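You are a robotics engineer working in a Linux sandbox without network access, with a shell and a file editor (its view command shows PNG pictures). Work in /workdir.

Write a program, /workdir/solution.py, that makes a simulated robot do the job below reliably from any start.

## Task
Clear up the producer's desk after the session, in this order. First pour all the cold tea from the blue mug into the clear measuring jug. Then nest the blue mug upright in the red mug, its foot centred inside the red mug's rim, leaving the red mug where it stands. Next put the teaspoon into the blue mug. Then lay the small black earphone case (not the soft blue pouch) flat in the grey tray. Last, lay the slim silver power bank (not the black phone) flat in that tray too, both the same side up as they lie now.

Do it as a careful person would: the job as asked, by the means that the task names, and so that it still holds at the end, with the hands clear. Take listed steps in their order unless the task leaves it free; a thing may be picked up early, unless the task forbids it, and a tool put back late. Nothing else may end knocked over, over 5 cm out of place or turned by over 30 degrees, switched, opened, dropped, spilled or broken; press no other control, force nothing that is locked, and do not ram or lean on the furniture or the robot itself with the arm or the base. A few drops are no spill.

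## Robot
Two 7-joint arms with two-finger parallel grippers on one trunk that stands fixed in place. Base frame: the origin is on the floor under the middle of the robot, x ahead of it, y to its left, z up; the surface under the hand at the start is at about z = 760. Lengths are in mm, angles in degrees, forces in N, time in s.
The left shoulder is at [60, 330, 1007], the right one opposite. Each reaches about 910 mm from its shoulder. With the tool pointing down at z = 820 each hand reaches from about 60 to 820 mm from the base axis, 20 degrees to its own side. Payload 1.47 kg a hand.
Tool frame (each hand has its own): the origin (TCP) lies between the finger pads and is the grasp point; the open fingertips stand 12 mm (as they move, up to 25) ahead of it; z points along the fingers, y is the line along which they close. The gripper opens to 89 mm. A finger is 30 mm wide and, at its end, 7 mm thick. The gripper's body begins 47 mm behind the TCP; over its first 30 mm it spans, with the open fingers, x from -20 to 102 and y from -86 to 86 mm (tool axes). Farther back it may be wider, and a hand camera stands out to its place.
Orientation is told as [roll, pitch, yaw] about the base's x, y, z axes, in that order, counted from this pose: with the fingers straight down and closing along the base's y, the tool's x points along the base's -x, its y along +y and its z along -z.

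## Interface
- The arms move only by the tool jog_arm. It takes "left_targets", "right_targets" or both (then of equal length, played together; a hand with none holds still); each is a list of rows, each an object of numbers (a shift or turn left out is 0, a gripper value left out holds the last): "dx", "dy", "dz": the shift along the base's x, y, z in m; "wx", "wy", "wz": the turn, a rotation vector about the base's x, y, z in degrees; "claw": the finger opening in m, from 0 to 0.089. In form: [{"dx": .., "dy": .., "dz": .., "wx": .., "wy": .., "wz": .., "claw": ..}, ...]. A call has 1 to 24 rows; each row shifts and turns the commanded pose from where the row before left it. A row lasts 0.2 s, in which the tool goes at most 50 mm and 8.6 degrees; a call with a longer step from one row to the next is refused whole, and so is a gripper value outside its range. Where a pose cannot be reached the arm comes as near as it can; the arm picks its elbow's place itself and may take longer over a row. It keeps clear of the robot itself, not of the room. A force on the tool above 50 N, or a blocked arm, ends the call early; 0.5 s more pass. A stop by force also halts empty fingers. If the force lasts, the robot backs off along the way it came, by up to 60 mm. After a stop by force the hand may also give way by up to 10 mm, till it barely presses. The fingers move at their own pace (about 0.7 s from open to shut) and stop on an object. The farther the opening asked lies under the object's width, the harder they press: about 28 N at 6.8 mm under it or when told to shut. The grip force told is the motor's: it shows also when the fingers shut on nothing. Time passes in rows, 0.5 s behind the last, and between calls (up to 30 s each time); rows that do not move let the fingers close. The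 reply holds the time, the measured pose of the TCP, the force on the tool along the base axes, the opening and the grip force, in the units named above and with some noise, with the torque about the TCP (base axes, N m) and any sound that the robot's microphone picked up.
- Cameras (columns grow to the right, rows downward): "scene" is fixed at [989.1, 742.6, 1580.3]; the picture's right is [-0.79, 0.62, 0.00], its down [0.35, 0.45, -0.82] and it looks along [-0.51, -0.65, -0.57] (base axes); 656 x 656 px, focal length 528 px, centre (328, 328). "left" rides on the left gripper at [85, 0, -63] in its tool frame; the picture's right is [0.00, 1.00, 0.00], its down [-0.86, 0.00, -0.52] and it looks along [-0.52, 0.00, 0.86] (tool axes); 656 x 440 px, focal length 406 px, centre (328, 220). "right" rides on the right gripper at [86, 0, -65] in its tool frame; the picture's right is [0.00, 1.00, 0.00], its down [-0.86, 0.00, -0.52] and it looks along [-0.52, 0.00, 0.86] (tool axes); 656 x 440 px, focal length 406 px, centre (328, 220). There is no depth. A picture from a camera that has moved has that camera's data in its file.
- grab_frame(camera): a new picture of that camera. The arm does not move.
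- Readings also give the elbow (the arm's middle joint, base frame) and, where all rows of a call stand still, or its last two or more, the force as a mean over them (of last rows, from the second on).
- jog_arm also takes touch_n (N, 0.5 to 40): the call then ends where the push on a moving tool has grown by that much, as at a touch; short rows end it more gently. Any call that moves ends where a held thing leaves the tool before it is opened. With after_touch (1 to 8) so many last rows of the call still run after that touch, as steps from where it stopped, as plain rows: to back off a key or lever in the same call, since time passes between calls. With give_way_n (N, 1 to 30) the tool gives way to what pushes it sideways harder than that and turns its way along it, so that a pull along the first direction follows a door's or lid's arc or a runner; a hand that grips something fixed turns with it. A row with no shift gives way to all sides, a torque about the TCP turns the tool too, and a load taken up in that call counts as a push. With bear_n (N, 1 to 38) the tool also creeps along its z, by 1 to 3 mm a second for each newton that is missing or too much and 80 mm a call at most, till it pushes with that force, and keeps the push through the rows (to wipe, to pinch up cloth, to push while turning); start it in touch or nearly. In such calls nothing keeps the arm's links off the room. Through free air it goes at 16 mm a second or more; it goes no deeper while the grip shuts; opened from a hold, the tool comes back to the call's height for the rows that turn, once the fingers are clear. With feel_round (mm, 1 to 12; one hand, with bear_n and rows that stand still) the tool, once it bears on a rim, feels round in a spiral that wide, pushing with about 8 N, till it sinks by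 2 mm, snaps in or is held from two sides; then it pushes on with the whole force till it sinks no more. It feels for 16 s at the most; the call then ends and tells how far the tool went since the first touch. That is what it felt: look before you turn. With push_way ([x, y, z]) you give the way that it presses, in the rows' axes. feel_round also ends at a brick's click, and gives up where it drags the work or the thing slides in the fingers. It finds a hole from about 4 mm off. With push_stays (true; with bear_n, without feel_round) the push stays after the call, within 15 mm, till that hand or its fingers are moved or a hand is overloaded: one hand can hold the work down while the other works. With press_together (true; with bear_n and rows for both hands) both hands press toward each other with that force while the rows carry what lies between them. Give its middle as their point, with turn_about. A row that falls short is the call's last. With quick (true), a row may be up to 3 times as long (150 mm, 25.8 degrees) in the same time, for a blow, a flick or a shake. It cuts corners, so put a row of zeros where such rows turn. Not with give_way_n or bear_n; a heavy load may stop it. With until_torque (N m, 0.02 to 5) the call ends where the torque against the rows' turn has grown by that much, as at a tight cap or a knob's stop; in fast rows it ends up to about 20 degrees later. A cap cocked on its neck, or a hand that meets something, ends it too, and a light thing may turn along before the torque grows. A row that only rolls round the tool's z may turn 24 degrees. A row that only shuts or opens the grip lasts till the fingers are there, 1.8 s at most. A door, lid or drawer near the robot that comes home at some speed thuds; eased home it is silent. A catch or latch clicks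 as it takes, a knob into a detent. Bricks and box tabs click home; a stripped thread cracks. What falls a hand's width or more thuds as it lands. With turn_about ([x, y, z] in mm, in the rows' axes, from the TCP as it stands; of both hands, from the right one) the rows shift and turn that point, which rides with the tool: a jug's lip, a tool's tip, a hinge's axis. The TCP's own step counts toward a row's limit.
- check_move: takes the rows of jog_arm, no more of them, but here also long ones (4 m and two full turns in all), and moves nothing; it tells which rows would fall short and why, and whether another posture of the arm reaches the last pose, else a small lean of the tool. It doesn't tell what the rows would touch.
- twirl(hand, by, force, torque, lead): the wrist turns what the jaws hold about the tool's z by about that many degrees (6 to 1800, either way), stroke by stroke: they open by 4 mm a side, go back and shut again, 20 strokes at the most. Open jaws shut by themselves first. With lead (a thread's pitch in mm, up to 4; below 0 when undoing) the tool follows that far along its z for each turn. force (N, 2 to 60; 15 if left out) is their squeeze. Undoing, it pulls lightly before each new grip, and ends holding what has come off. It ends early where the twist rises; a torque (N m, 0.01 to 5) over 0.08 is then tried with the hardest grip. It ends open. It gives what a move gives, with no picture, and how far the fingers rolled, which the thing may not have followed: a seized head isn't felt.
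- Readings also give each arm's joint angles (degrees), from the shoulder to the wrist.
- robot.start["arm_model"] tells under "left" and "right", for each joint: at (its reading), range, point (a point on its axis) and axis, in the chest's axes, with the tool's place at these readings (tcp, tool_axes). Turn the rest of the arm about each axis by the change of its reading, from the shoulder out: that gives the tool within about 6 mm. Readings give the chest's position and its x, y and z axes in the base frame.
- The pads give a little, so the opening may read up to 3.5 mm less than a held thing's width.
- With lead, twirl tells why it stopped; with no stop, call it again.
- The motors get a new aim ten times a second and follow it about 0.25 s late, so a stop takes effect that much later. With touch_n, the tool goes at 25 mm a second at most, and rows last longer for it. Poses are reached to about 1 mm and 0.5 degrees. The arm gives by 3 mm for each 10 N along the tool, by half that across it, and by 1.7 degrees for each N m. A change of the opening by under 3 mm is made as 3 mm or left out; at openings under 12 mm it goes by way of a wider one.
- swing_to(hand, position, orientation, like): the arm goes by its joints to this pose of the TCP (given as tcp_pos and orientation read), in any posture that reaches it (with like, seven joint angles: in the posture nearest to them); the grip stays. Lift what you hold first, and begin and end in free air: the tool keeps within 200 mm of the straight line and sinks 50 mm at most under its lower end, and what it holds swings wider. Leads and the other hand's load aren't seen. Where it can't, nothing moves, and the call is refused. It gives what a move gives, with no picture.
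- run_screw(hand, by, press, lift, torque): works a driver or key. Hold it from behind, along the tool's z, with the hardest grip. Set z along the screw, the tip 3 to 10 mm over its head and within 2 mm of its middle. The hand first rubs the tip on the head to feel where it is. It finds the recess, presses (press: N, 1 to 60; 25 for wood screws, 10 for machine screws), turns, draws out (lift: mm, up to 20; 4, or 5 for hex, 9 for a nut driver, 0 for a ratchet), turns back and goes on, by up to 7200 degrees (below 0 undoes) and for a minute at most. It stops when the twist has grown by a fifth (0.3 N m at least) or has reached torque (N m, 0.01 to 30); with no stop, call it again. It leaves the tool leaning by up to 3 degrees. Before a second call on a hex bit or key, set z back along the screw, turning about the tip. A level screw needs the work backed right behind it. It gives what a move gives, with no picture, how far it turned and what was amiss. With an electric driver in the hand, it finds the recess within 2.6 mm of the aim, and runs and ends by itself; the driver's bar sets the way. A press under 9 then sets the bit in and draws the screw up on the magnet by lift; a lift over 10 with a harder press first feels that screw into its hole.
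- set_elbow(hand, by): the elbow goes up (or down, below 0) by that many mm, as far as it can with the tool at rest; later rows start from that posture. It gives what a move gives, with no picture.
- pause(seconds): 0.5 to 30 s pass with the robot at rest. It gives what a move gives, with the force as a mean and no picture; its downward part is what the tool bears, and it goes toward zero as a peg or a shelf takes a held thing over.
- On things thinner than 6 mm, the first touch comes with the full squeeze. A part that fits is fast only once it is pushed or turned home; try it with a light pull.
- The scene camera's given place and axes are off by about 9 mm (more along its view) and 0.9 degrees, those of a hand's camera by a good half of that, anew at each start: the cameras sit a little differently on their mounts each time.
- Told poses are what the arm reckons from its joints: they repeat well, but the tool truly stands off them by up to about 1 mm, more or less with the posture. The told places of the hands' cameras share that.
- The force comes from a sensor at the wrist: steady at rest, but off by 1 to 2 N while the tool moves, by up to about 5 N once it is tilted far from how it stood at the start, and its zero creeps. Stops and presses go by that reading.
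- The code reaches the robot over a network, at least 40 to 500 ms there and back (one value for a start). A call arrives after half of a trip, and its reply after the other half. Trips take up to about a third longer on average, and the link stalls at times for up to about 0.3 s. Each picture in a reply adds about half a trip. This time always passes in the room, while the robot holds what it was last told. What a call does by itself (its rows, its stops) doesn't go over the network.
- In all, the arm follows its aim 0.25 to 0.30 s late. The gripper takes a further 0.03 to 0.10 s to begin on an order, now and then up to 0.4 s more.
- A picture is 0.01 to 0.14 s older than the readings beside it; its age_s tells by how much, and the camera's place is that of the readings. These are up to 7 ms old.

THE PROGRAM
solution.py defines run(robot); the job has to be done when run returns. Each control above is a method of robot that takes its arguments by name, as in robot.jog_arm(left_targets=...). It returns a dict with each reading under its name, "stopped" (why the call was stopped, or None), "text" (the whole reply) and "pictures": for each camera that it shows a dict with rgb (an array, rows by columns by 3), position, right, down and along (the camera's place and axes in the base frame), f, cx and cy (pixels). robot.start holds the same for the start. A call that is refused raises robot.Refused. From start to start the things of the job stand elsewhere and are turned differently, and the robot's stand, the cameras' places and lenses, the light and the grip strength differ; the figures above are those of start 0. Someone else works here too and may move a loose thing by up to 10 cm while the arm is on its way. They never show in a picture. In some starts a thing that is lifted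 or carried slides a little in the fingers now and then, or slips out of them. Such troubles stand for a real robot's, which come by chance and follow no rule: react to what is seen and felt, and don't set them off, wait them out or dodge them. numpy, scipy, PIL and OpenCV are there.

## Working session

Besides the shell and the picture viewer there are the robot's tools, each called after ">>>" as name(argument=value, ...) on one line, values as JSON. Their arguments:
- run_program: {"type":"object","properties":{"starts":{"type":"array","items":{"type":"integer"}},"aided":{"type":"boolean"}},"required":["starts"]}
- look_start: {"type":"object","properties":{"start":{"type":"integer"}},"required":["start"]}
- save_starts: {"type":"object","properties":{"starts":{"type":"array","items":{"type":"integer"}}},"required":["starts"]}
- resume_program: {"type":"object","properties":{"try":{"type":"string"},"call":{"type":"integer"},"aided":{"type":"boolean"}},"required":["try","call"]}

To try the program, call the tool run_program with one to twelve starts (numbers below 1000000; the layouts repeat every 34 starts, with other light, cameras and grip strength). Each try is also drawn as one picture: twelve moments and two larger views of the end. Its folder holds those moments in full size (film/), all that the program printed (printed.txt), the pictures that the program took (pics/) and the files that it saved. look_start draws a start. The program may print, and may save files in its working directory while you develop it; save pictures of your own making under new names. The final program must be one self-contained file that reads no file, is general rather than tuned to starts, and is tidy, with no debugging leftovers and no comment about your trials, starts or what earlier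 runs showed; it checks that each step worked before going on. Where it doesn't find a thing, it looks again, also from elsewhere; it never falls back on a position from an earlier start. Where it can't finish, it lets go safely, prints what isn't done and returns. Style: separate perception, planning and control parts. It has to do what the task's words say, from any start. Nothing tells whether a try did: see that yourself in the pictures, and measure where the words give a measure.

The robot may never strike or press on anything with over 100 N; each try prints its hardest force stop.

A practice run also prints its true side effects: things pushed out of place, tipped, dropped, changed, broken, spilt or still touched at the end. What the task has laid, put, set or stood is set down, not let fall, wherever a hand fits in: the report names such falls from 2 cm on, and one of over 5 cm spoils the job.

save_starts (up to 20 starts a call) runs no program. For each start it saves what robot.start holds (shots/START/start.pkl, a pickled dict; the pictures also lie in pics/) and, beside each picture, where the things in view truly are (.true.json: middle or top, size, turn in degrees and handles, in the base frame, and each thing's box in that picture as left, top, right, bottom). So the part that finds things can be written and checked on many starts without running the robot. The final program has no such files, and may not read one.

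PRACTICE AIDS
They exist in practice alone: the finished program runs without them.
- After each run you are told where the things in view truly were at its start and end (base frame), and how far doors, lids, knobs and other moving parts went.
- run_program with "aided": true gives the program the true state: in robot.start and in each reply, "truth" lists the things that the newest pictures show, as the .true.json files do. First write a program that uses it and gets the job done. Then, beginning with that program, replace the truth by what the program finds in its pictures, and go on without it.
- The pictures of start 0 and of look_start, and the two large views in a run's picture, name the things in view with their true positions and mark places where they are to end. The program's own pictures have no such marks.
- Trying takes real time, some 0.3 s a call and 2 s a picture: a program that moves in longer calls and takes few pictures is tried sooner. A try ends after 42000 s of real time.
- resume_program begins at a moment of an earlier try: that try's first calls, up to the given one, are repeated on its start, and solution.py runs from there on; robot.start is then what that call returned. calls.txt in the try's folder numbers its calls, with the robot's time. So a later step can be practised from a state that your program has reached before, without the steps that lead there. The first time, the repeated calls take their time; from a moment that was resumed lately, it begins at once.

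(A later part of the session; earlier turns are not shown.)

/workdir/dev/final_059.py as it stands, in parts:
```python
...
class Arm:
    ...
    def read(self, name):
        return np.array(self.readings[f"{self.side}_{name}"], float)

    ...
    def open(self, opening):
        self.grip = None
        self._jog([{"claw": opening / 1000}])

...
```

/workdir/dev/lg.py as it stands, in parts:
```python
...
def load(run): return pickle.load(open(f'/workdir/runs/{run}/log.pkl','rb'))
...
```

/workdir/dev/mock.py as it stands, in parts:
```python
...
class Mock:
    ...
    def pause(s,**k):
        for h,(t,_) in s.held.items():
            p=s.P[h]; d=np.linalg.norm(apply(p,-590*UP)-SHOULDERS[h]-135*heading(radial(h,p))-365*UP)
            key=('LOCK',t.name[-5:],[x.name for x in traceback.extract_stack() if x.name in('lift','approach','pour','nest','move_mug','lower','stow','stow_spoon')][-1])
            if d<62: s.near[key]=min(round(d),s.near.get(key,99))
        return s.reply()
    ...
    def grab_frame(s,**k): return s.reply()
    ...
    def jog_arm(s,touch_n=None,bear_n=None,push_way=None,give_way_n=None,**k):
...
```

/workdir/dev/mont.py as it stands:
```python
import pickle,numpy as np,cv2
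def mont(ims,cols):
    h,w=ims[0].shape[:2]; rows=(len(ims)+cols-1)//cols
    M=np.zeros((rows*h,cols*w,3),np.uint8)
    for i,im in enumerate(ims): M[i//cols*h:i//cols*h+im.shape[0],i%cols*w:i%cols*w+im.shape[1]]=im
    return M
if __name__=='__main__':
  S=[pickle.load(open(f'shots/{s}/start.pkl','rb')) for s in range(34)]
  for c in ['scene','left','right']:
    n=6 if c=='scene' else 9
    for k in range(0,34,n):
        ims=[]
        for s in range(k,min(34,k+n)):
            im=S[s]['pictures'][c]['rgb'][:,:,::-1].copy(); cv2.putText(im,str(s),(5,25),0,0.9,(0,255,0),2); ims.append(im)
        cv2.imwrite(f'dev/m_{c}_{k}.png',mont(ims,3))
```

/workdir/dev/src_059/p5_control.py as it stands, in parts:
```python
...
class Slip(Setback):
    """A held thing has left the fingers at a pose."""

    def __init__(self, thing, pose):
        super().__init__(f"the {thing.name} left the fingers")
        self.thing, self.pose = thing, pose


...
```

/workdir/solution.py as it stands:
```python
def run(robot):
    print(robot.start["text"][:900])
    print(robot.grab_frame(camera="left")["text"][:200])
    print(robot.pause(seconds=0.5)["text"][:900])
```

```bash
cd /workdir && cat src/p2_things.py src/p4_planning.py
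```

```text
# ======================================================================================
# The things and the hand
# ======================================================================================

DESK = 760.0
SLEEVE = DESK + 34.0
TRAY_FLOOR = 3.5
MUG_FLOOR = 7.0
NEST_DEPTH = 3.5
FULL_OPENING = 89.0


@dataclass(frozen=True)
class Prism:
    """An upright prism with a rounded rectangle for its plan; hollow if it has a wall."""
    length: float
    width: float
    corner: float
    low: float
    high: float
    x: float = 0.0
    wall: float = 0.0

    def distance(self, points, spread=0.0):
        half = np.array([self.length, self.width]) / 2
        past = np.abs(points[..., :2] - [self.x, 0.0]) - half + self.corner
        flat = np.linalg.norm(np.maximum(past, 0), axis=-1) + np.minimum(past.max(-1), 0) - self.corner
        if self.wall:
            flat = np.abs(flat + self.wall / 2) - self.wall / 2
        flat = flat - spread
        tall = np.maximum(self.low - points[..., 2], points[..., 2] - self.high)
        return np.hypot(np.maximum(flat, 0), np.maximum(tall, 0)) + np.minimum(np.maximum(flat, tall), 0)


@dataclass(frozen=True, eq=False)
class Thing:
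    """A thing's frame lies under its middle, with x along its handle, its bowl or its length."""
    name: str
    prisms: tuple
    balls: np.ndarray = None    # rows of x, y, z and radius that stand for it while it is carried
    grip_width: float = 0.0

    @property
    def body(self):
        return self.prisms[0]

    @property
    def height(self):
        return self.body.high

    @property
    def hull(self):
        """Points that span what the thing hides while it is held."""
        directions = heading(np.arange(5, 360, 10))
        body = self.body
        plan = np.sign(directions) * [body.length / 2 - body.corner, body.width / 2 - body.corner, 0]
        return np.vstack([plan + (body.corner + 1) * directions + z * UP for z in (0, body.high)])


def box_thing(name, length, width, height, corner):
    radius = height / 2
    xs, ys = np.linspace(-1, 1, 7) * (length / 2 - radius), np.array([-1, 1]) * (width / 2 - radius)
    balls = np.array([[x, y, radius, radius] for x, y in product(xs, ys)])
    return Thing(name, (Prism(length, width, corner, 0, height),), balls, width)


MUG_PRISMS = (Prism(78, 78, 39, 0, 95, wall=4), Prism(40, 12, 4, 15, 85, x=57))
MUG_BALLS = np.array([[*heading(angle)[:2] * 31, z, 8] for angle in range(0, 360, 20) for z in range(8, 90, 16)]
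                     + [[x, 0, z, 7] for x, z in ((50, 78), (65, 72), (70, 55), (66, 38), (52, 23))])
SPOON_BALLS = np.array([[-65, 0, 3, 5], [-48, 0, 3, 5], [-30, 0, 6, 4], [-15, 0, 9, 4], [0, 0, 11, 4], [17, 0, 12, 4],
                        [32, 0, 8, 7], [46, 8, 7, 7], [46, -8, 7, 7], [63, 0, 8, 7]], float)

BLUE = Thing("blue mug", MUG_PRISMS, MUG_BALLS, 78.0)
RED = Thing("red mug", MUG_PRISMS)
JUG = Thing("measuring jug", (Prism(120, 120, 60, 0, 145, wall=3), Prism(14, 24, 6, 120, 145, x=-64),
                              Prism(42, 20, 4, 30, 142, x=80)))
SPOON = Thing("teaspoon", (Prism(140, 29, 10, 0, 14),), SPOON_BALLS, 7.0)
CASE = box_thing("earphone case", 85, 66, 30, 14)
BANK = box_thing("power bank", 95, 50, 12, 3)
TRAY = Thing("tray", (Prism(250, 130, 8, 0, 25, wall=6),))
THINGS = (BLUE, RED, JUG, SPOON, TRAY, CASE, BANK)
TWO_ENDED = (TRAY, CASE, BANK)      # these have the same shape after half a turn


def top_of(thing, pose):
    return apply(pose, thing.height * UP)


def leaning_spoon(mug, toward_handle):
    """The pose of the teaspoon as it stands in a mug and leans on the rim toward an azimuth."""
    middle = apply(mug, 70 * UP) + 18 * heading(toward_handle)
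    return standing(middle, toward_handle + 180) @ turn(65 * Y) @ shift(-7 * UP)


def displacement(thing, before, after):
    """How far a thing has moved, a turn counting by the way that its ends go."""
    spin = 0.0 if thing in (RED, JUG) else wrap(yaw_of(after) - yaw_of(before))
    return np.linalg.norm(place_of(after) - place_of(before)) + abs(np.radians(spin)) * thing.body.length / 2


def is_in_tray(thing, pose, tray):
    corners = apply(inverse(tray) @ pose, thing.hull)
    return bool(np.all(np.abs(corners) < [TRAY.body.length / 2, TRAY.body.width / 2, TRAY.height + thing.height]))


def fingertip(opening):
    """How far the fingertips stand ahead of the TCP."""
    return np.sqrt(55.0 ** 2 - (opening / 2 - 9) ** 2) - 30.0


FINGER_HULL = np.array([[side * x, y, z] for side in (-1, 1)
                        for x, y, z in ((11, 0, 0), (11, 6, 0), (15, 0, -55), (15, 26, -55))], float)


def hand_balls(opening):
    """Balls (x, y, z, radius in the tool frame) that stand for the fingers, palm, camera and wrist."""
    half, tip = opening / 2, fingertip(opening)
    balls = [[0, 0, -78, 22], [55, 0, -92, 15], [0, 0, -135, 42], [0, 0, -170, 46], [0, 0, -210, 48], [0, 0, -250, 58]]
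    for side in (-1, 1):
        balls += [[x, side * (half + 4), tip - back, 5] for x in (-10, 0, 10) for back in (5, 14, 23, 32)]
        for x in (-5, 5):
            balls += [[x, side * (half + 12), tip - 43, 10], [x, side * (half + 22), tip - 55, 11],
                      [x, side * (half + 30), tip - 68, 12], [x, side * (half + 16), -68, 13]]
        balls += [[0, side * 28, -78, 22], [0, side * 22, -105, 32], [88, side * 8, -72, 21]]
    return np.array(balls, float)


def moved_balls(pose, balls):
    return np.column_stack([apply(pose, balls[:, :3]), balls[:, 3]])


@dataclass
class Grip:
    """How a hand holds a thing: `offset` is the thing's pose in the tool frame."""
    thing: Thing
    offset: np.ndarray

    def hand_for(self, pose):
        return pose @ inverse(self.offset)

    def hanging(self):
        """The grip when the thing has slid down as far as it can without falling."""
        depth = self.thing.height - place_of(inverse(self.offset))[2]
        return Grip(self.thing, self.offset @ shift(-(depth + 10) * UP))

    def balls(self, opening=None):
        hand = hand_balls(opening or self.thing.grip_width)
        return np.vstack([hand, moved_balls(self.offset, self.thing.balls)])


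# ======================================================================================
# Planning
# ======================================================================================

SHOULDERS = {"left": np.array([60.0, 330.0, 1007.0]), "right": np.array([60.0, -330.0, 1007.0])}
CAMERA_PLACE = np.array([86.0, 0.0, -65.0])
CAMERA_TILT = 31.3
WRIST_BACK, WRIST_OFFSET, WRIST_BULGE, UPPER_ARM, FOREARM = 247.0, 76.0, 48.0, 298.0, 351.0
LONGEST_STRETCH = 642.0
SINGULAR_MARGIN = 85.0
TRAVEL_MARGIN = 25.0
CEILING = DESK + 265.0          # all the things lie well below this
STEEPEST_CLIMB = 4.0
STRAY = 100.0                   # how far a loose thing may have been moved unseen
APPROACH_OPENING = {BLUE: FULL_OPENING, SPOON: 34.0, CASE: 82.0, BANK: 72.0}
RELEASE_OPENING = {BLUE: FULL_OPENING, SPOON: 22.0, CASE: 77.0, BANK: 62.0}
LIFT = {BLUE: 30.0, SPOON: 26.0, CASE: 45.0, BANK: 30.0}
SPOON_TIPS = 1.2                # the fingertips' height over the desk as they take the spoon
POUR_ANGLES = np.arange(0.0, 116.0, 5.0)
POUR_HEIGHTS = ([0, 30, 45, 60, 75, 100, 115], [115, 94, 65, 46, 36, 34, 50])   # of the lip over the jug, by angle
RETURN_HEIGHTS = ([0, 50, 100, 115], [130, 112, 55, 50])                        # with room for a mug that has swung


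@dataclass
class Option:
    """One way to do a step: the hand's poses in their order, and what it costs."""
    cost: float
    poses: list
    side: str = None
    grip: Grip = None


def cheapest(options):
    return sorted((option for option in options if np.isfinite(option.cost)), key=lambda option: option.cost)


def radial(side, pose):
    return azimuth(place_of(pose) - SHOULDERS[side])


def twist_of(side, hand):
    """How far the wrist is turned from having the camera outward."""
    return wrap(side_of(hand) - radial(side, hand))


def stretch(side, hand):
    """The distance from the shoulder to the wrist joint."""
    line = apply(hand, -WRIST_BACK * UP) - SHOULDERS[side]
    axial = line @ hand[:3, 2]
    return np.hypot(axial, np.sqrt(line @ line - axial ** 2) - WRIST_OFFSET)


def singular_distance(side, hand):
    """How far a pose is from those with an upright upper arm and a straight wrist, in which a load may shake."""
    behind = apply(hand, -590 * UP) - SHOULDERS[side]
    return np.linalg.norm(behind - 135 * heading(radial(side, hand)) - 365 * UP)


def forearm_balls(side, hand):
    """Balls along the forearm, for a raised elbow. It ends beside the tool's axis, and bulges outward there."""
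    wrist, axis = apply(hand, -WRIST_BACK * UP), hand[:3, 2]
    line = SHOULDERS[side] - wrist
    span = np.clip(np.linalg.norm(line) - WRIST_OFFSET / 2, 100.0, UPPER_ARM + FOREARM)
    along = (span ** 2 + FOREARM ** 2 - UPPER_ARM ** 2) / (2 * span)
    elbow = wrist + line * along / span + 0.5 * np.sqrt(max(FOREARM ** 2 - along ** 2, 0.0)) * UP
    hinge = np.cross(axis, elbow - wrist)
    hinge /= np.linalg.norm(hinge)
    spine = np.linspace(wrist + WRIST_OFFSET * np.cross(hinge, axis), elbow, 6)
    bulge = spine[:3] + WRIST_BULGE * (hinge if side == "left" else -hinge)
    return np.column_stack([np.vstack([spine, bulge]), np.full(9, 55.0)])


def clearance(world, side, poses, balls, skip=(), spread=lambda thing: 0.0):
    """The least distance of the arm, at any of the poses, from the things of the world, each widened by its spread."""
    cloud = np.vstack([part for pose in poses for part in (moved_balls(pose, balls), forearm_balls(side, pose))])
    gaps = [(prism.distance(apply(inverse(pose), cloud[:, :3]), spread(thing)) - cloud[:, 3]).min()
            for thing, pose in world.items() if thing not in skip for prism in thing.prisms]
    return min(gaps, default=np.inf)


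def crowding(gap):
    return (max(20 - gap, 0) / 6) ** 2


def forearm_crowding(world, side, hand):
    """A cost for a forearm that passes near things; it wants more room than the hand, as its place is less sure."""
    return crowding(clearance(world, side, [hand], np.zeros((0, 4))) / 3)


def strain(world, side, poses, balls, skip=()):
    """A cost for poses that are far, cramped, twisted, singular or close to things; infinite if they cannot be."""
    stretches = [stretch(side, pose) for pose in poses]
    if max(stretches) > LONGEST_STRETCH:
        return np.inf
    gap = clearance(world, side, poses, balls, skip)
    if gap < 1.0:
        return np.inf
    singular = SINGULAR_MARGIN - min(singular_distance(side, pose) for pose in poses)
    return ((max(max(stretches) - 540, 0) / 45) ** 2 + (max(260 - min(stretches), 0) / 45) ** 2
            + (max(singular, 0) / 15) ** 2 + crowding(gap) + (abs(twist_of(side, poses[0])) / 130) ** 4)


# ---------------------------------------------------------------- places to look from

OUTLOOK_HEIGHT = 520.0
FIRST_OUTLOOKS = {"left": ((440, 380, 0), (380, 540, 0), (590, 40, 0), (520, 120, 60), (520, 60, -60)),  # x, y, twist
                  "right": ((570, -350, 0), (700, -400, 0), (600, -130, 50), (540, -300, -55))}
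MORE_OUTLOOKS = (("right", 600, -130), ("right", 440, -170), ("right", 680, -480), ("right", 400, -480),
                 ("left", 610, 30), ("left", 450, 200), ("left", 380, 540), ("left", 600, 520))


def aimed(hand, target, height, pitch=0.0):
    """The hand shifted so that its camera, `height` above the target, sees it `pitch` above the picture's middle."""
    ray = (hand @ turn((pitch - CAMERA_TILT) * Y))[:3, 2]
    camera = target + ray * height / ray[2]
    return shift(camera - apply(hand, CAMERA_PLACE)) @ hand


def view_from_above(side, target, height, twist=0.0, pitch=0.0):
    """A hand pose that looks down at the target, as steeply as the reach allows."""
    for tilt in np.arange(CAMERA_TILT, 70, 6):
        hand = aimed(hand_pose(target, azimuth(target - SHOULDERS[side]) + twist, tilt), target, height, pitch)
        if stretch(side, hand) < LONGEST_STRETCH - 25:
            break
    return hand


def outlook(side, x, y, twist):
    return view_from_above(side, np.array([x, y, DESK]), OUTLOOK_HEIGHT, twist)


def looking_side(place):
    return "left" if place[1] > 40 else "right"


def outlooks_for(place):
    """Sides and hand poses that overlook the whole desk, those nearest to a place first."""
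    spots = [(side, x, y, twist) for twist in (0, 60, -60) for side, x, y in MORE_OUTLOOKS]
    spots.sort(key=lambda spot: np.linalg.norm(place[:2] - spot[1:3]) + 5 * abs(spot[3]))
    return [(spot[0], outlook(*spot)) for spot in spots]


def viewpoint(hand, target, pose):
    """Where a hand, about to work at `hand`, sees its target past what it holds."""
    top = top_of(target, pose)
    if target is TRAY:
        ends = top + np.outer([-0.5, 0.5], TRAY.body.length * pose[:3, 0])
        return aimed(hand, ends[np.argmax(ends @ heading(side_of(hand)))], 180, 21)
    return aimed(hand, top, 300, 16) if target is JUG else aimed(hand, top, 250, 18)


def within_reach(side, hand, spare=15.0):
    """The pose, drawn toward the shoulder as far as it takes to reach it."""
    while stretch(side, hand) > LONGEST_STRETCH - spare and level_distance(hand, shift(SHOULDERS[side])) > 100:
        hand = shift(-3 * heading(radial(side, hand))) @ hand
    return hand


def in_free_air(world, side, hand, balls):
    """The pose, drawn in and raised till it is in easy reach, and well clear of the things and the singularity."""
    hand = within_reach(side, hand)
    while (clearance(world, side, [hand], balls, spread=lambda thing: 15.0) < TRAVEL_MARGIN
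           or singular_distance(side, hand) < 0.75 * SINGULAR_MARGIN):
        hand = within_reach(side, raised(hand, 10))
    return hand


# ---------------------------------------------------------------- ways through the air

def sweep(side, start, end, twist):
    """Poses from start to end that turn the wrist, now at `twist`, the way that keeps it within its range."""
    spin = twist_of(side, end) - twist + wrap(radial(side, end) - radial(side, start))
    unspun = stepped(end, np.zeros(3), -spin * UP)
    shares = np.linspace(0, 1, int(abs(spin) // 75) + 2)
    return [stepped(blend(start, unspun, share), np.zeros(3), share * spin * UP) for share in shares]


def itinerary(side, start, twist, poses):
    """A few poses that stand for the whole way from start through the poses, for a check of the reach."""
    way = []
    for pose in poses:
        spin = np.linalg.norm(step_between(start, pose)[1])
        if spin > 25 or np.linalg.norm(step_between(start, pose)[0]) > 30 and spin < 1 or pose is poses[-1]:
            way += sweep(side, start, pose, twist)[1:]
            start, twist = pose, twist_of(side, pose)
    return way


def at_level(side, pose, level):
    return within_reach(side, raised(pose, level - pose[2, 3]), spare=0.0)


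def clear_level(world, side, pose, balls, lowest, spread):
    """The least height, from `lowest` on, above which a hand over this pose clears the desk and the things."""
    cloud = moved_balls(pose, balls)
    hang = pose[2, 3] - (cloud[:, 2] - cloud[:, 3]).min()
    lowest = max(lowest, DESK + TRAVEL_MARGIN + hang)
    for level in np.arange(lowest, CEILING + hang, 12.0)[::-1]:
        if clearance(world, side, [at_level(side, pose, level)], balls, spread=spread) < TRAVEL_MARGIN:
            return level + 12.0
    return lowest


def climb(world, side, start, level, balls):
    """The way from a pose up to a level; it swerves where the straight one would come close to something."""
    rises = np.linspace(0, level - start[2, 3], int(abs(level - start[2, 3]) // 15) + 2)[1:]
    options = []
    for swerve in (np.zeros(3), *heading(np.arange(0, 360, 45))):
        poses = [at_level(side, shift(min(rise, 60) * swerve) @ start, start[2, 3] + rise) for rise in rises]
        poses.append(at_level(side, start, level))
        options.append(Option(crowding(clearance(world, side, poses, balls)) + 3 * swerve.any(), poses))
        if options[0].cost < 3:
            break
    return cheapest(options)[0]


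def route(world, side, start, end, balls, twist, loaded, unsure):
    """The legs of a way up, over the things and down. It passes over the unsure ones wherever they may have gone,
    and keeps a load low as long as it can."""
    way = sweep(side, start, end, twist)
    count = int(np.linalg.norm(place_of(end) - place_of(start)) / (len(way) - 1) // 25) + 4
    way = [blend(a, b, share) for a, b in zip(way, way[1:]) for share in np.arange(count) / count] + [end]
    levels = np.array([clear_level(world, side, pose, balls, min(start[2, 3], end[2, 3]),
                                   lambda thing: STRAY if thing in unsure else 10.0) for pose in way])
    if loaded:
        run = np.linspace(0, level_distance(start, end), len(way))
        levels = np.max(levels - STEEPEST_CLIMB * np.abs(run - run[:, None]), axis=1)
        levels = np.minimum(np.maximum.accumulate(levels), np.maximum.accumulate(levels[::-1])[::-1])
    else:
        levels = np.maximum(levels.max(), [pose[2, 3] for pose in way])
    levels[[0, -1]] = np.maximum(levels[[0, -1]], [start[2, 3], end[2, 3]])
    return (climb(world, side, start, levels[0], balls).poses,
            [at_level(side, pose, level) for pose, level in zip(way[1:], levels[1:])],
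            climb(world, side, end, levels[-1], balls).poses[-2::-1] + [end])


# ---------------------------------------------------------------- grasps, in the thing's frame

def resting_hand(x, side, tilt, roll, opening, tips):
    """A grasp whose lowest finger corner lies `tips` above the support, with the pads over x."""
    hand = hand_pose(np.zeros(3), side, tilt, roll)
    tip = fingertip(opening)
    corners = apply(hand, [[a, b * opening / 2, tip] for a, b in product((-15, 15), (-1, 1))])
    return shift([x - corners[:, 0].mean(), -corners[:, 1].mean(), tips - corners[:, 2].min()]) @ hand


def grasps(thing):
    """Pairs of a cost and a hand pose."""
    if thing is BLUE:       # with the pads well below the rim, near its weight, the mug does not swing as it is tipped
        for tilt, handle in product((40, 50), (-52, -42, -32, 32, 42, 52, 148, 164, 180, 196, 212)):
            place = (thing.height - 30) * UP - (tilt - 22) / 2 * heading(-handle)
            yield (tilt - 40) / 10, hand_pose(place, -handle, tilt)
    elif thing is SPOON:    # best leaning a little toward the bowl; only the neck stands high enough for a rolled hand
        holds = [*product([-18], (15, 30, 0, -30), [0]), *product([-4], (0, 30, -30), (0, -10, 10))]
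        for (x, lean, roll), side in product(holds, (180, 0)):
            yield (9 * (lean != 15) + (x + 18) / 7 + abs(roll) / 2 + 1.5 * (side == 0),
                   resting_hand(x, side, -lean if side else lean, roll, thing.grip_width, SPOON_TIPS))
    else:
        tips = 7.0 if thing is CASE else 2.5
        for x, side, tilt, roll in product((0, -16, 16), (0, 180), (0, 8, 15, 22, 30, 45), (0, -3, 3, -6, 6)):
            yield ((x / 8) ** 2 + (tilt / 30) ** 2 + (roll / 3) ** 2,
                   resting_hand(x, side, tilt, roll, thing.grip_width, tips))


def hover_height(thing):
    """How far above its grasp the hand stands when the fingers are clear of the thing."""
    return 66.0 if thing is BLUE else thing.height + 22.0


def pickups(world, sides, thing, destinations):
    """Grasps of a thing, judged together with the best that `destinations` offers for them."""
    options = []
    for side, (cost, local) in product(sides, grasps(thing)):
        hand = world[thing] @ local
        poses = [raised(hand, hover_height(thing) + 20), hand]
        cost += strain(world, side, poses, hand_balls(APPROACH_OPENING[thing]), skip=[thing])
        if np.isfinite(cost):
            cost += forearm_crowding(world, side, hand)
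        options.append(Option(cost, poses, side, Grip(thing, inverse(local))))
    rest = {other: pose for other, pose in world.items() if other is not thing}
    options = cheapest(options)[:10]
    for option in options:
        lifted = raised(option.poses[-1], LIFT[thing])
        option.cost += climb(rest, option.side, lifted, CEILING, option.grip.balls()).cost
        for destination in destinations:
            onward = cheapest(destination(rest, option.side, option.grip))
            option.cost += onward[0].cost if onward else np.inf
            option.poses = option.poses + (onward[0].poses if onward else [])
    return cheapest(options)


# ---------------------------------------------------------------- destinations of a held thing

def upright_hand(grip, place, side):
    """The hand that holds its thing upright at a place, with the camera toward the azimuth `side`."""
    return grip.hand_for(standing(place, side - side_of(grip.hand_for(np.eye(4)))))


def pour_poses(jug, grip, way, lip, lift, heights):
    """Hand poses that tip the mug toward the azimuth `way`, about the lip that lies `lip` round from the camera."""
    to_lip = heading(way) * BLUE.body.width / 2 + BLUE.height * UP
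    upright = upright_hand(grip, -to_lip, way - lip)
    spot = top_of(JUG, jug) - 15 * heading(way)
    return [shift(spot + (np.interp(angle, *heights) + lift) * UP) @ turn(angle * heading(way + 90)) @ upright
            for angle in POUR_ANGLES]


def pours(world, side, grip):
    """Pours across the arm's line, with the hand leaning outward, so that the wrist stays in front of the jug."""
    jug, balls = world[JUG], grip.balls()
    handle = -side_of(grip.hand_for(np.eye(4)))
    farthest = np.linalg.norm((place_of(jug) - SHOULDERS[side])[:2]) + 85
    for lip, swerve, lift in product((-48, 48), (0, -15, 15, 30), (0, 15)):
        if abs(wrap(handle - lip)) < 70:
            continue
        way = radial(side, jug) + np.sign(lip) * (90 + swerve)
        poses = pour_poses(jug, grip, way, lip, lift, POUR_HEIGHTS)
        poses += pour_poses(jug, grip, way, lip, 0, RETURN_HEIGHTS)[-2::-1]
        cloud = np.vstack([moved_balls(pose, balls) for pose in poses[::4]])
        beyond = (np.linalg.norm(cloud[:, :2] - SHOULDERS[side][:2], axis=1) + cloud[:, 3]).max() - farthest
        cost = strain(world, side, poses[::2] + poses[-1:], balls) + (max(beyond, 0) / 10) ** 2
        yield Option(cost + (swerve / 30) ** 2 + lift / 5, poses)


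def nestings(world, side, grip):
    """The mug on the red one's rim, with its handle away from the things that are still to be taken."""
    seat = top_of(RED, world[RED]) - NEST_DEPTH * UP
    for twist in (0, -25, 25, -50, 50, -80, 80):
        hand = upright_hand(grip, seat, radial(side, world[RED]) + twist)
        poses = [raised(hand, 22), hand]
        handle = apply(hand @ grip.offset, 70 * X)
        room = min(thing.body.distance(apply(inverse(world[thing]), handle) * [1, 1, 0])
                   for thing in (SPOON, CASE, BANK))
        cost = strain(world, side, poses, grip.balls(FULL_OPENING), skip=[RED])
        yield Option(cost + (twist / 60) ** 2 + (max(80 - room, 0) / 25) ** 2, poses)


def spoon_drops(later_pickups, world, side, grip):
    """The spoon bowl down on the mug's floor, its handle leaning away from the hand and out of the arm's later way."""
    floor = apply(world[BLUE], MUG_FLOOR * UP)
    for lean, twist in product((20, 12), range(90, 271, 20)):
        toward_hand = radial(side, world[BLUE]) + twist
        tip = floor + heading(toward_hand) * lean * 0.55
        hand = grip.hand_for(standing(tip, toward_hand) @ turn((90 - lean) * Y) @ shift([-70, 0, -8]))
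        poses = [raised(hand, BLUE.height + 15), raised(hand, 50), hand]
        cost = strain(world, side, poses, hand_balls(RELEASE_OPENING[SPOON]))
        left_there = {SPOON: leaning_spoon(world[BLUE], toward_hand + 180)}
        cost += sum(forearm_crowding(left_there, pickup.side, pickup.poses[1]) for pickup in later_pickups)
        yield Option(cost + ((twist - 180) / 90) ** 2, poses)


def tray_slots(world, side, grip):
    """The thing lengthwise at either end of the tray."""
    tray, thing = world[TRAY], grip.thing
    end = (TRAY.body.length - thing.body.length) / 2 - TRAY.body.wall - 16
    for along, yaw in product((-end, end, -end + 10, end - 10), (0, 180)):
        hand = grip.hand_for(tray @ standing([along, 0, TRAY_FLOOR], yaw))
        poses = [raised(hand, TRAY.height + 25), hand]
        yield Option(strain(world, side, poses, grip.balls(RELEASE_OPENING[thing])), poses)


def set_downs(home, world, side, grip):
    """The thing at the place where it stood at first, turned as little as may be."""
    for yaw in (0, -45, 45, -90, 90, 180):
        hand = grip.hand_for(home @ turn(yaw * UP))
        poses = [raised(hand, 45), hand]
        yield Option(strain(world, side, poses, grip.balls(RELEASE_OPENING[grip.thing])) + abs(yaw) / 6, poses)
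```

```bash
cd /workdir && grep -c "left the fingers" runs/*/printed.txt | grep -v ":0" | while IFS=: read f n; do echo "$f: $(grep 'left the fingers' $f | sed 's/Setback: the //; s/ left the fingers//' | tr '\n' ',')"; done; ls runs/061_start177 runs/061_start177/pics runs/062_start177/pics; cat dev/lg.py | head -30
```

```text
runs/010_start12/printed.txt: blue mug,
runs/010_start7/printed.txt: teaspoon,
runs/012_start14/printed.txt: power bank,
runs/012_start16/printed.txt: teaspoon,
runs/012_start18/printed.txt: teaspoon,
runs/015_start16/printed.txt: teaspoon,
runs/020_start32/printed.txt: teaspoon,teaspoon,power bank,
runs/022_start34/printed.txt: power bank,
runs/022_start35/printed.txt: teaspoon,teaspoon,
runs/022_start37/printed.txt: teaspoon,
runs/023_start39/printed.txt: blue mug,
runs/023_start41/printed.txt: blue mug,
runs/028_start117/printed.txt: teaspoon,teaspoon,power bank,
runs/028_start119/printed.txt: blue mug,blue mug,
runs/032_start124/printed.txt: blue mug,
runs/042_start135/printed.txt: blue mug,
runs/043_start146/printed.txt: teaspoon,
runs/043_start147/printed.txt: power bank,
runs/043_start150/printed.txt: teaspoon,
runs/043_start152/printed.txt: teaspoon,
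runs/043_start154/printed.txt: blue mug,
runs/043_start156/printed.txt: teaspoon,power bank,
runs/050_start157/printed.txt: power bank,
runs/050_start163/printed.txt: power bank,
runs/059_start191/printed.txt: blue mug,
runs/060_start177/printed.txt: power bank,power bank,power bank,
runs/061_start177:
calls.txt
film
film.png
pics
printed.txt
solution.py

runs/061_start177/pics:
288_left.json
288_left.png

runs/062_start177/pics:
290_left.json
290_left.png
import pickle,glob,cv2,sys,numpy as np
sys.path.insert(0,'/workdir/dev')
from mont import mont
def load(run): return pickle.load(open(f'/workdir/runs/{run}/log.pkl','rb'))
def rgb(run,e): return np.ascontiguousarray(cv2.imread(e['file'])[:,:,::-1])
def frames(run):
    E=[e for e in load(run) if e['name']=='grab_frame']
    F=sorted((f for f in glob.glob(f'/workdir/runs/{run}/pics/*.png') if not f.split('/')[-1].startswith('000_')),key=lambda f:int(f.split('/')[-1].split('_')[0]))
    assert len(E)==len(F),(len(E),len(F))
    for e,f in zip(E,F): e['file']=f; e['run']=run; assert e['side'] in f.split('/')[-1]
    return E
def sheet(items,cols=5,scale=.5,gamma=.75,out='/workdir/dev/v.png'):
    ims=[]
    for run,e in items:
        im=(255*(rgb(run,e)[:,:,::-1]/255.)**gamma).astype(np.uint8); im=cv2.resize(im,None,fx=scale,fy=scale,interpolation=cv2.INTER_AREA)
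        cv2.putText(im,f"{run[4:]} {e['n']} {'/'.join(e['stack'][-2:])}",(3,14),0,0.45,(0,255,0),1); ims.append(im)
    cv2.imwrite(out,mont(ims,cols))
def calls(run,a=0,b=9999):
    for e in load(run):
        if a<=e['n']<=b and e['name'] not in('grab_frame','check_move'):
            r=e['r']; k=e['kw']; h='left' if 'left_targets' in k or k.get('hand')=='left' else 'right'
            print(e['n'],e['name'][:3],h[0],len(k.get(h+'_targets',[])),r['time_s'],r[h+'_tcp_pos'],'J',np.round(r[h+'_joint angles']).astype(int).tolist(),'el',round(r[h+'_elbow'][2]),'F',r.get(h+'_mean force',r[h+'_contact_force']),'g',r[h+'_finger_gap'],'T' if r['stopped'] else '')
if __name__=='__main__':
    run=sys.argv[2]
    if sys.argv[1]=='c': calls(run,*map(int,sys.argv[3:]))
    else:
        a,b=map(int,sys.argv[3:5]) if len(sys.argv)>3 else (0,9999)
        sheet([(run,e) for e in frames(run) if a<=e['n']<=b])
```

>>> resume_program(try="060_start177", call=285)

```text
start 177: the program ran to its end; ended at 436 s after 2 calls; force stops 0; side effects: power bank is still touched; picture: runs/063_start177/film.png
truly, at the start (base frame, mm): mug middle [511.0, -413.0, 807.0], turned -89.0 degrees; measuring jug middle [671.0, -358.0, 832.0], turned -113.0 degrees; mug middle [718.0, -86.0, 807.0], turned -58.0 degrees; teaspoon middle [461.0, -103.0, 767.0], turned 170.0 degrees; earphone case middle [407.0, 458.0, 809.0], turned -45.0 degrees; drive tray top [530.0, 80.0, 763.0], turned -90.0 degrees; slim power bank middle [680.0, 63.0, 766.0], turned 170.0 degrees
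truly, at the end (base frame, mm): mug middle [698.0, -86.0, 898.0], turned -128.0 degrees; measuring jug middle [671.0, -358.0, 832.0], turned -113.0 degrees; mug middle [718.0, -86.0, 807.0], turned -58.0 degrees; teaspoon middle [722.0, -56.0, 924.0], turned -129.0 degrees; earphone case middle [531.0, 18.0, 779.0], turned -180.0 degrees; drive tray top [530.0, 80.0, 763.0], turned -90.0 degrees; slim power bank middle [679.0, 65.0, 766.0], turned 168.0 degrees; laptop lead plug middle [744.0, 159.0, 763.0], turned -100.0 degrees; drive tray middle [530.0, 80.0, 772.0], turned -90.0 degrees; mobile phone middle [525.0, 269.0, 764.0], turned -93.0 degrees; laptop lead middle [737.0, 365.0, 772.0]; wide screen lead middle [1069.0, 18.0, 668.0]; computer mouse middle [921.0, 361.0, 959.0], turned 10.0 degrees
time_s: 434.2
left_tcp_pos: [679.8, 68.7, 789.9]
left_orientation: [0.1, 15.1, 77.6]
left_contact_force: [-0.2, 0.5, -0.3]
left_mean force: [-0.25, 0.39, -0.25]
left_torque: [-0.07, 0.0, 0.02]
left_finger_gap: 50.2
left_finger_force: 27.8
left_joint angles: [-141.2, -56.1, 146.7, 70.3, 47.3, 65.7, -106.5]
left_elbow: [287.1, 185.1, 1133.9]
right_tcp_pos: [530.5, -347.8, 1179.4]
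right_orientation: [-0.1, 31.4, 177.9]
right_contact_force: [-0.9, -0.8, 0.7]
right_mean force: [-0.98, -0.82, 0.77]
right_torque: [0.1, -0.07, 0.06]
right_finger_gap: 22.1
right_finger_force: 0.0
right_joint angles: [11.3, -24.2, -10.5, 117.5, -6.7, 55.0, 4.8]
right_elbow: [-10.0, -354.1, 1294.8]
chest position: [0.2, 0.0, 1007.0]
chest axes: [[1.0, 0.0, 0.0], [0.0, 1.0, 0.0], [0.0, 0.0, 1.0]]
taken
time_s: 435.4
left_tcp_pos: [679.7, 68.7, 789.9]
left_orientation: [0.1, 15.1, 77.6]
left_contact_force: [-0.3, 0.5, -0.4]
left_mean force: [-0.27, 0.37, -0.28]
left_torque: [-0.09, -0.05, 0.0]
left_finger_gap: 50.2
left_finger_force: 27.6
left_joint angles: [-141.2, -56.1, 146.7, 70.3, 47.3, 65.7, -106.4]
left_elbow: [287.1, 185.1, 1133.9]
right_tcp_pos: [530.5, -347.8, 1179.4]
right_orientation: [-0.1, 31.4, 177.9]
right_contact_force: [-1.0, -0.8, 0.7]
right_mean force: [-0.97, -0.83, 0.77]
right_torque: [0.1, -0.07, 0.06]
right_finger_gap: 22.1
right_finger_force: 0.0
right_joint angles: [11.3, -24.2, -10.5, 117.5, -6.7, 55.0, 4.8]
right_elbow: [-10.0, -354.1, 1294.8]
chest position: [0.2, 0.0, 1007.0]
chest axes: [[1.0, 0.0, 0.0], [0.0, 1.0, 0.0], [0.0, 0.0, 1.0]]
```

```bash
cd /workdir && cp dev/final_059.py solution.py && cat runs/060_start177/pics/$(ls runs/060_start177/pics | grep json | sed -n 30p); echo; cat > dev/banktilt.py <<'EOF'
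import glob,json,numpy as np,os,re
for d in sorted(glob.glob('runs/0[2-6]*_start*')):
    n=int(d[5:8])
    if n<20 or n>60: continue
    pr=open(d+'/printed.txt').read()
    F=sorted(glob.glob(d+'/pics/*.json'),key=lambda f:int(f.split('/')[-1].split('_')[0]))
    if len(F)<25: continue
    out=[]
    for f in F:
        if 'scene' in f or 'true' in f: continue
        j=json.load(open(f))
        try: p,r,dn,a=(np.array(j[k],float) for k in('position','right','down','along'))
        except Exception as e: print(f,j.keys()); break
        z=-0.52*dn+0.854*a; z/=np.linalg.norm(z); x=np.cross(r,z)
        tcp=p-85.5*x+64*z
        if tcp[2]<832: out.append((int(f.split('/')[-1].split('_')[0]),f.split('_')[-1][0],round(tcp[2]),round(np.degrees(np.arccos(-z[2])))))
    print(d[5:],'SLIP'*pr.count('power bank left'),'sp'*pr.count('teaspoon left'),[o[1:] for o in out])
EOF
python dev/banktilt.py
```

```text
{"position": [461.5, -103.0, 1155.4], "right": [0.4897, -0.872, 0.0027], "down": [-0.872, -0.4897, -0.0024], "along": [0.0034, -0.0012, -1.0], "f": 406.3, "cx": 328.0, "cy": 220.0, "age_s": 0.023}
025_start42   [('r', 824, 0), ('r', 826, 15), ('r', 826, 17), ('r', 828, 30), ('r', 828, 31), ('r', 820, 31), ('r', 824, 9), ('r', 816, 9), ('r', 828, 30), ('r', 818, 30), ('r', 829, 31), ('r', 824, 9), ('r', 816, 9), ('r', 828, 30), ('r', 818, 30), ('r', 828, 31), ('r', 819, 31), ('r', 823, 0), ('r', 813, 0), ('r', 824, 9), ('r', 829, 30), ('r', 828, 31)]
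026_start42   [('r', 824, 0), ('r', 826, 15), ('r', 827, 30), ('r', 817, 30), ('r', 823, 1), ('r', 814, 0), ('r', 828, 30), ('r', 824, 0), ('r', 814, 0), ('r', 827, 30), ('r', 817, 30), ('r', 828, 30), ('r', 818, 30), ('r', 824, 10), ('r', 817, 10), ('r', 824, 10), ('r', 817, 10), ('r', 829, 32), ('r', 821, 32), ('r', 827, 31)]
027_start100   [('r', 827, 15), ('l', 821, 0)]
027_start101   [('r', 827, 15), ('r', 826, 15), ('r', 827, 30)]
027_start102   [('r', 826, 15), ('l', 820, 0)]
027_start103   [('r', 826, 14), ('l', 824, 30)]
027_start104   [('r', 827, 15), ('l', 826, 30)]
027_start105   [('r', 827, 15), ('r', 822, 0)]
027_start106   [('r', 827, 15), ('l', 824, 22)]
027_start107   [('l', 826, 15), ('l', 825, 30)]
027_start108   [('r', 825, 15), ('r', 824, 15), ('r', 822, 8)]
027_start109   [('r', 826, 15), ('l', 824, 15)]
027_start110   [('r', 827, 15), ('r', 827, 15), ('r', 827, 22)]
027_start111   [('r', 827, 15), ('l', 823, 15)]
028_start112   [('r', 826, 15), ('r', 828, 22)]
028_start113   [('l', 825, 15), ('l', 825, 30)]
028_start114   [('l', 825, 15), ('l', 825, 15), ('r', 826, 15)]
028_start115   [('r', 828, 16), ('r', 826, 22)]
028_start116   [('l', 825, 15), ('r', 825, 9)]
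028_start117 SLIP spsp [('r', 825, 15), ('l', 825, 15), ('l', 825, 15), ('l', 826, 15), ('r', 825, 22), ('r', 824, 15)]
028_start118   [('r', 827, 15), ('l', 822, 8)]
028_start119   []
028_start120   [('l', 825, 15), ('r', 826, 30)]
028_start121   [('r', 827, 15), ('r', 827, 14), ('r', 826, 45)]
028_start122   [('r', 827, 15), ('r', 827, 15), ('r', 825, 8)]
029_start119   []
032_start123   [('r', 826, 15), ('r', 821, 0)]
032_start124   []
032_start125   [('r', 828, 15), ('r', 822, 0)]
032_start126   [('r', 826, 15), ('r', 824, 15), ('r', 823, 9)]
032_start127   [('r', 827, 15), ('l', 825, 30)]
032_start128   [('r', 827, 15), ('r', 826, 22), ('r', 826, 22)]
032_start129   [('r', 827, 15), ('l', 820, 0)]
032_start130   [('r', 826, 15), ('l', 824, 9)]
032_start131   [('l', 825, 15), ('r', 827, 15)]
032_start132   [('l', 825, 15), ('l', 824, 22)]
032_start133   [('r', 827, 15), ('r', 822, 0)]
037_start114   [('l', 825, 15), ('l', 823, 16)]
037_start122   [('r', 827, 15), ('r', 825, 9)]
037_start126   [('l', 825, 15), ('r', 825, 15), ('r', 824, 15), ('r', 825, 15)]
037_start128   [('r', 827, 15), ('r', 826, 15), ('l', 823, 15)]
038_start114   []
039_start126   []
040_start122   []
041_start128   []
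042_start134   [('r', 827, 15), ('l', 820, 0)]
042_start135   [('r', 827, 15), ('r', 827, 30)]
042_start136   [('r', 827, 15), ('r', 827, 15), ('l', 820, 0)]
042_start137   [('r', 828, 15), ('l', 825, 30)]
042_start138   [('r', 827, 14), ('l', 826, 30)]
042_start139   [('r', 827, 15), ('r', 826, 15), ('r', 821, 0)]
042_start140   [('r', 827, 15), ('l', 824, 22)]
042_start141   [('l', 824, 15), ('l', 824, 30)]
042_start142   [('r', 826, 15), ('r', 826, 15), ('l', 820, 0)]
042_start143   [('r', 827, 15), ('r', 827, 15), ('l', 823, 16)]
042_start144   [('r', 827, 15), ('r', 825, 15)]
042_start145   [('r', 826, 15), ('l', 823, 15)]
043_start146  sp [('r', 827, 15), ('r', 826, 15), ('l', 825, 22)]
043_start147 SLIP  [('r', 827, 15), ('l', 827, 30), ('l', 824, 22)]
043_start148   [('l', 825, 15), ('l', 823, 15)]
043_start149   [('r', 827, 15), ('r', 827, 16), ('r', 827, 30)]
043_start150  sp [('l', 825, 15), ('l', 824, 15), ('r', 825, 9)]
043_start151   [('r', 826, 15), ('r', 826, 15)]
043_start152  sp [('r', 825, 14), ('r', 825, 15), ('l', 822, 8)]
043_start153   [('r', 827, 15), ('l', 824, 16)]
043_start154   [('l', 824, 15), ('r', 827, 31)]
043_start155   [('r', 827, 15), ('r', 828, 30)]
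043_start156 SLIP sp [('r', 826, 15), ('r', 827, 15), ('r', 826, 10), ('r', 823, 1)]
050_start157 SLIP  [('r', 827, 15), ('r', 822, 0), ('r', 824, 8)]
050_start158   [('r', 826, 15), ('r', 826, 15), ('r', 824, 8)]
050_start159   [('r', 827, 15), ('l', 824, 22)]
050_start160   [('l', 825, 15), ('r', 825, 15)]
050_start161   [('r', 826, 15), ('l', 825, 30)]
050_start162   [('r', 827, 15), ('l', 823, 15)]
050_start163 SLIP  [('r', 827, 15), ('l', 819, 0), ('r', 822, 1)]
050_start164   [('r', 827, 15), ('l', 823, 8)]
050_start165   [('l', 825, 15), ('l', 826, 16)]
050_start166   [('l', 825, 15), ('l', 824, 22)]
050_start167   [('r', 826, 15), ('r', 821, 0)]
050_start168   [('r', 827, 15), ('l', 820, 0)]
059_start169   [('r', 827, 15), ('r', 826, 30)]
059_start170   [('r', 827, 15), ('l', 820, 0)]
059_start171   [('r', 826, 15), ('l', 825, 30)]
059_start172   [('r', 826, 15), ('l', 826, 30)]
059_start175   [('l', 824, 15), ('l', 825, 30)]
059_start176   [('r', 827, 15), ('l', 820, 1)]
059_start181   [('l', 824, 15), ('l', 826, 30)]
059_start191   [('r', 826, 15), ('r', 826, 15), ('r', 821, 0)]
059_start196   [('r', 827, 15), ('r', 827, 15), ('l', 823, 15)]
059_start198   [('r', 827, 15), ('l', 823, 9)]
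059_start199   [('l', 825, 15), ('l', 824, 15)]
059_start200   [('l', 825, 15), ('l', 823, 22)]
060_start173   [('r', 827, 15), ('r', 822, 0)]
060_start174   [('r', 827, 15), ('l', 824, 22)]
060_start177 SLIPSLIPSLIP  [('r', 826, 15), ('l', 821, 15), ('l', 820, 15), ('l', 819, 3)]
060_start178   [('r', 827, 14), ('r', 826, 22)]
060_start179   [('r', 826, 15), ('r', 826, 15), ('l', 823, 15)]
060_start180   [('r', 826, 15), ('r', 828, 23)]
060_start182   [('l', 824, 15), ('l', 823, 15)]
060_start183   [('r', 828, 15), ('r', 828, 15), ('r', 827, 30)]
060_start184   [('l', 825, 15), ('r', 825, 9)]
060_start185   [('r', 827, 15), ('l', 825, 15), ('r', 824, 15)]
060_start186   [('r', 826, 15), ('l', 822, 8)]
060_start187   [('r', 827, 15), ('l', 825, 15)]
```

```bash
cd /workdir && cat > solution.py <<'EOF'
import numpy as np
def run(robot):
    def show(tag, r):
        print(tag, r["left_tcp_pos"], r["left_orientation"], r["left_finger_gap"], r.get("left_mean force", r["left_contact_force"]), r["stopped"])
    show("start", robot.start)
    show("rest", robot.pause(seconds=0.5))
    show("feel", robot.jog_arm(left_targets=[{"dz": -0.001}] * 16, touch_n=3.0))
    show("rest", robot.pause(seconds=0.5))
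    show("up", robot.jog_arm(left_targets=[{"dz": 0.006}]))
    show("narrow", robot.jog_arm(left_targets=[{"claw": 0.057}]))
    show("feel", robot.jog_arm(left_targets=[{"dz": -0.001}] * 16, touch_n=3.0))
    show("rest", robot.pause(seconds=0.5))
    show("up", robot.jog_arm(left_targets=[{"dz": 0.002}]))
    show("rest", robot.pause(seconds=0.5))
    show("close", robot.jog_arm(left_targets=[{"claw": 0.038}]))
    show("rest", robot.pause(seconds=0.5))
    robot.grab_frame(camera="left")
EOF
```

```text
(no output)
```

>>> resume_program(try="060_start177", call=248)

```text
start 177: the program ran to its end; ended at 397 s after 12 calls; force stops 0; side effects: power bank is still touched; picture: runs/064_start177/film.png
truly, at the start (base frame, mm): mug middle [511.0, -413.0, 807.0], turned -89.0 degrees; measuring jug middle [671.0, -358.0, 832.0], turned -113.0 degrees; mug middle [718.0, -86.0, 807.0], turned -58.0 degrees; teaspoon middle [461.0, -103.0, 767.0], turned 170.0 degrees; earphone case middle [407.0, 458.0, 809.0], turned -45.0 degrees; drive tray top [530.0, 80.0, 763.0], turned -90.0 degrees; slim power bank middle [680.0, 63.0, 766.0], turned 170.0 degrees
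truly, at the end (base frame, mm): mug middle [698.0, -86.0, 898.0], turned -128.0 degrees; measuring jug middle [671.0, -358.0, 832.0], turned -113.0 degrees; mug middle [718.0, -86.0, 807.0], turned -58.0 degrees; teaspoon middle [722.0, -56.0, 924.0], turned -129.0 degrees; earphone case middle [531.0, 18.0, 779.0], turned -180.0 degrees; slim power bank middle [681.0, 63.0, 766.0], turned 170.0 degrees; laptop lead plug middle [744.0, 159.0, 763.0], turned -100.0 degrees; drive tray middle [530.0, 80.0, 772.0], turned -90.0 degrees; mobile phone middle [525.0, 269.0, 764.0], turned -93.0 degrees; laptop lead middle [737.0, 365.0, 772.0]; wide screen lead middle [1069.0, 18.0, 668.0]; computer mouse middle [921.0, 361.0, 959.0], turned 10.0 degrees
truly, parts that move: microphone preamp gain knob turns from 0 (shut) to 270 (open) degrees: -0 at the start, -0 to -0 on the way, -0 at the end; microphone preamp low cut selector turns from 0 (shut) to 120 (open) degrees: -0 at the start, -0 to -0 on the way, -0 at the end; headphone amplifier singer level knob turns from 0 (shut) to 270 (open) degrees: -0 at the start, -0 to -0 on the way, -0 at the end; headphone amplifier drums level knob turns from 0 (shut) to 270 (open) degrees: -0 at the start, -0 to -0 on the way, -0 at the end; headphone amplifier guest level knob turns from 0 (shut) to 270 (open) degrees: -0 at the start, -0 to -0 on the way, -0 at the end; keyboard tray slides from 0 (shut) to 170 (open) mm: 0 at the start, 0 to 0 on the way, 0 at the end; wide screen power key slides from 0 (shut) to 3 (open) mm: -0 at the start, -0 to -0 on the way, -0 at the end
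start [680.6, 66.8, 788.7] [0.1, 15.1, 80.1] 71.9 [-0.2, -0.1, -0.2] None
rest [680.6, 66.4, 788.8] [0.1, 15.1, 80.0] 71.9 [-0.36, -0.09, -0.34] None
feel [680.8, 66.1, 781.1] [0.0, 15.1, 80.0] 71.9 [-0.1, -0.1, 0.0] stopped in row 11 (left hand): the force on the tool changed by as much as was asked; the commanded pose now lies on the row's line, as far along as the tool got
rest [680.8, 66.1, 781.1] [0.0, 15.1, 80.0] 71.9 [-0.14, 0.05, 0.05] None
up [680.6, 66.4, 787.6] [0.1, 15.1, 80.0] 71.9 [-0.3, 0.0, -0.6] None
narrow [680.6, 66.4, 787.5] [0.1, 15.1, 79.5] 57.1 [-0.33, 0.08, -0.61] None
feel [681.1, 66.4, 784.5] [0.0, 15.1, 79.5] 57.1 [-0.3, 0.1, 0.2] stopped in row 6 (left hand): the force on the tool changed by as much as was asked; the commanded pose now lies on the row's line, as far along as the tool got
rest [681.1, 66.4, 784.5] [0.0, 15.1, 79.5] 57.1 [-0.18, 0.18, -0.05] None
up [681.1, 66.3, 786.9] [0.1, 15.1, 79.5] 57.1 [-0.3, -0.1, -0.5] None
rest [681.1, 66.3, 786.6] [0.1, 15.1, 79.5] 57.1 [-0.3, -0.07, -0.47] None
close [681.1, 66.3, 786.7] [0.1, 15.1, 79.6] 50.2 [-0.54, -0.06, -0.29] None
rest [681.1, 66.3, 786.7] [0.1, 15.1, 79.6] 50.2 [-0.15, -0.17, -0.34] None
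```

```bash
cd /workdir && cp dev/final_059.py solution.py && cmp solution.py runs/060_start177/solution.py && echo restored
```

```text
restored
```

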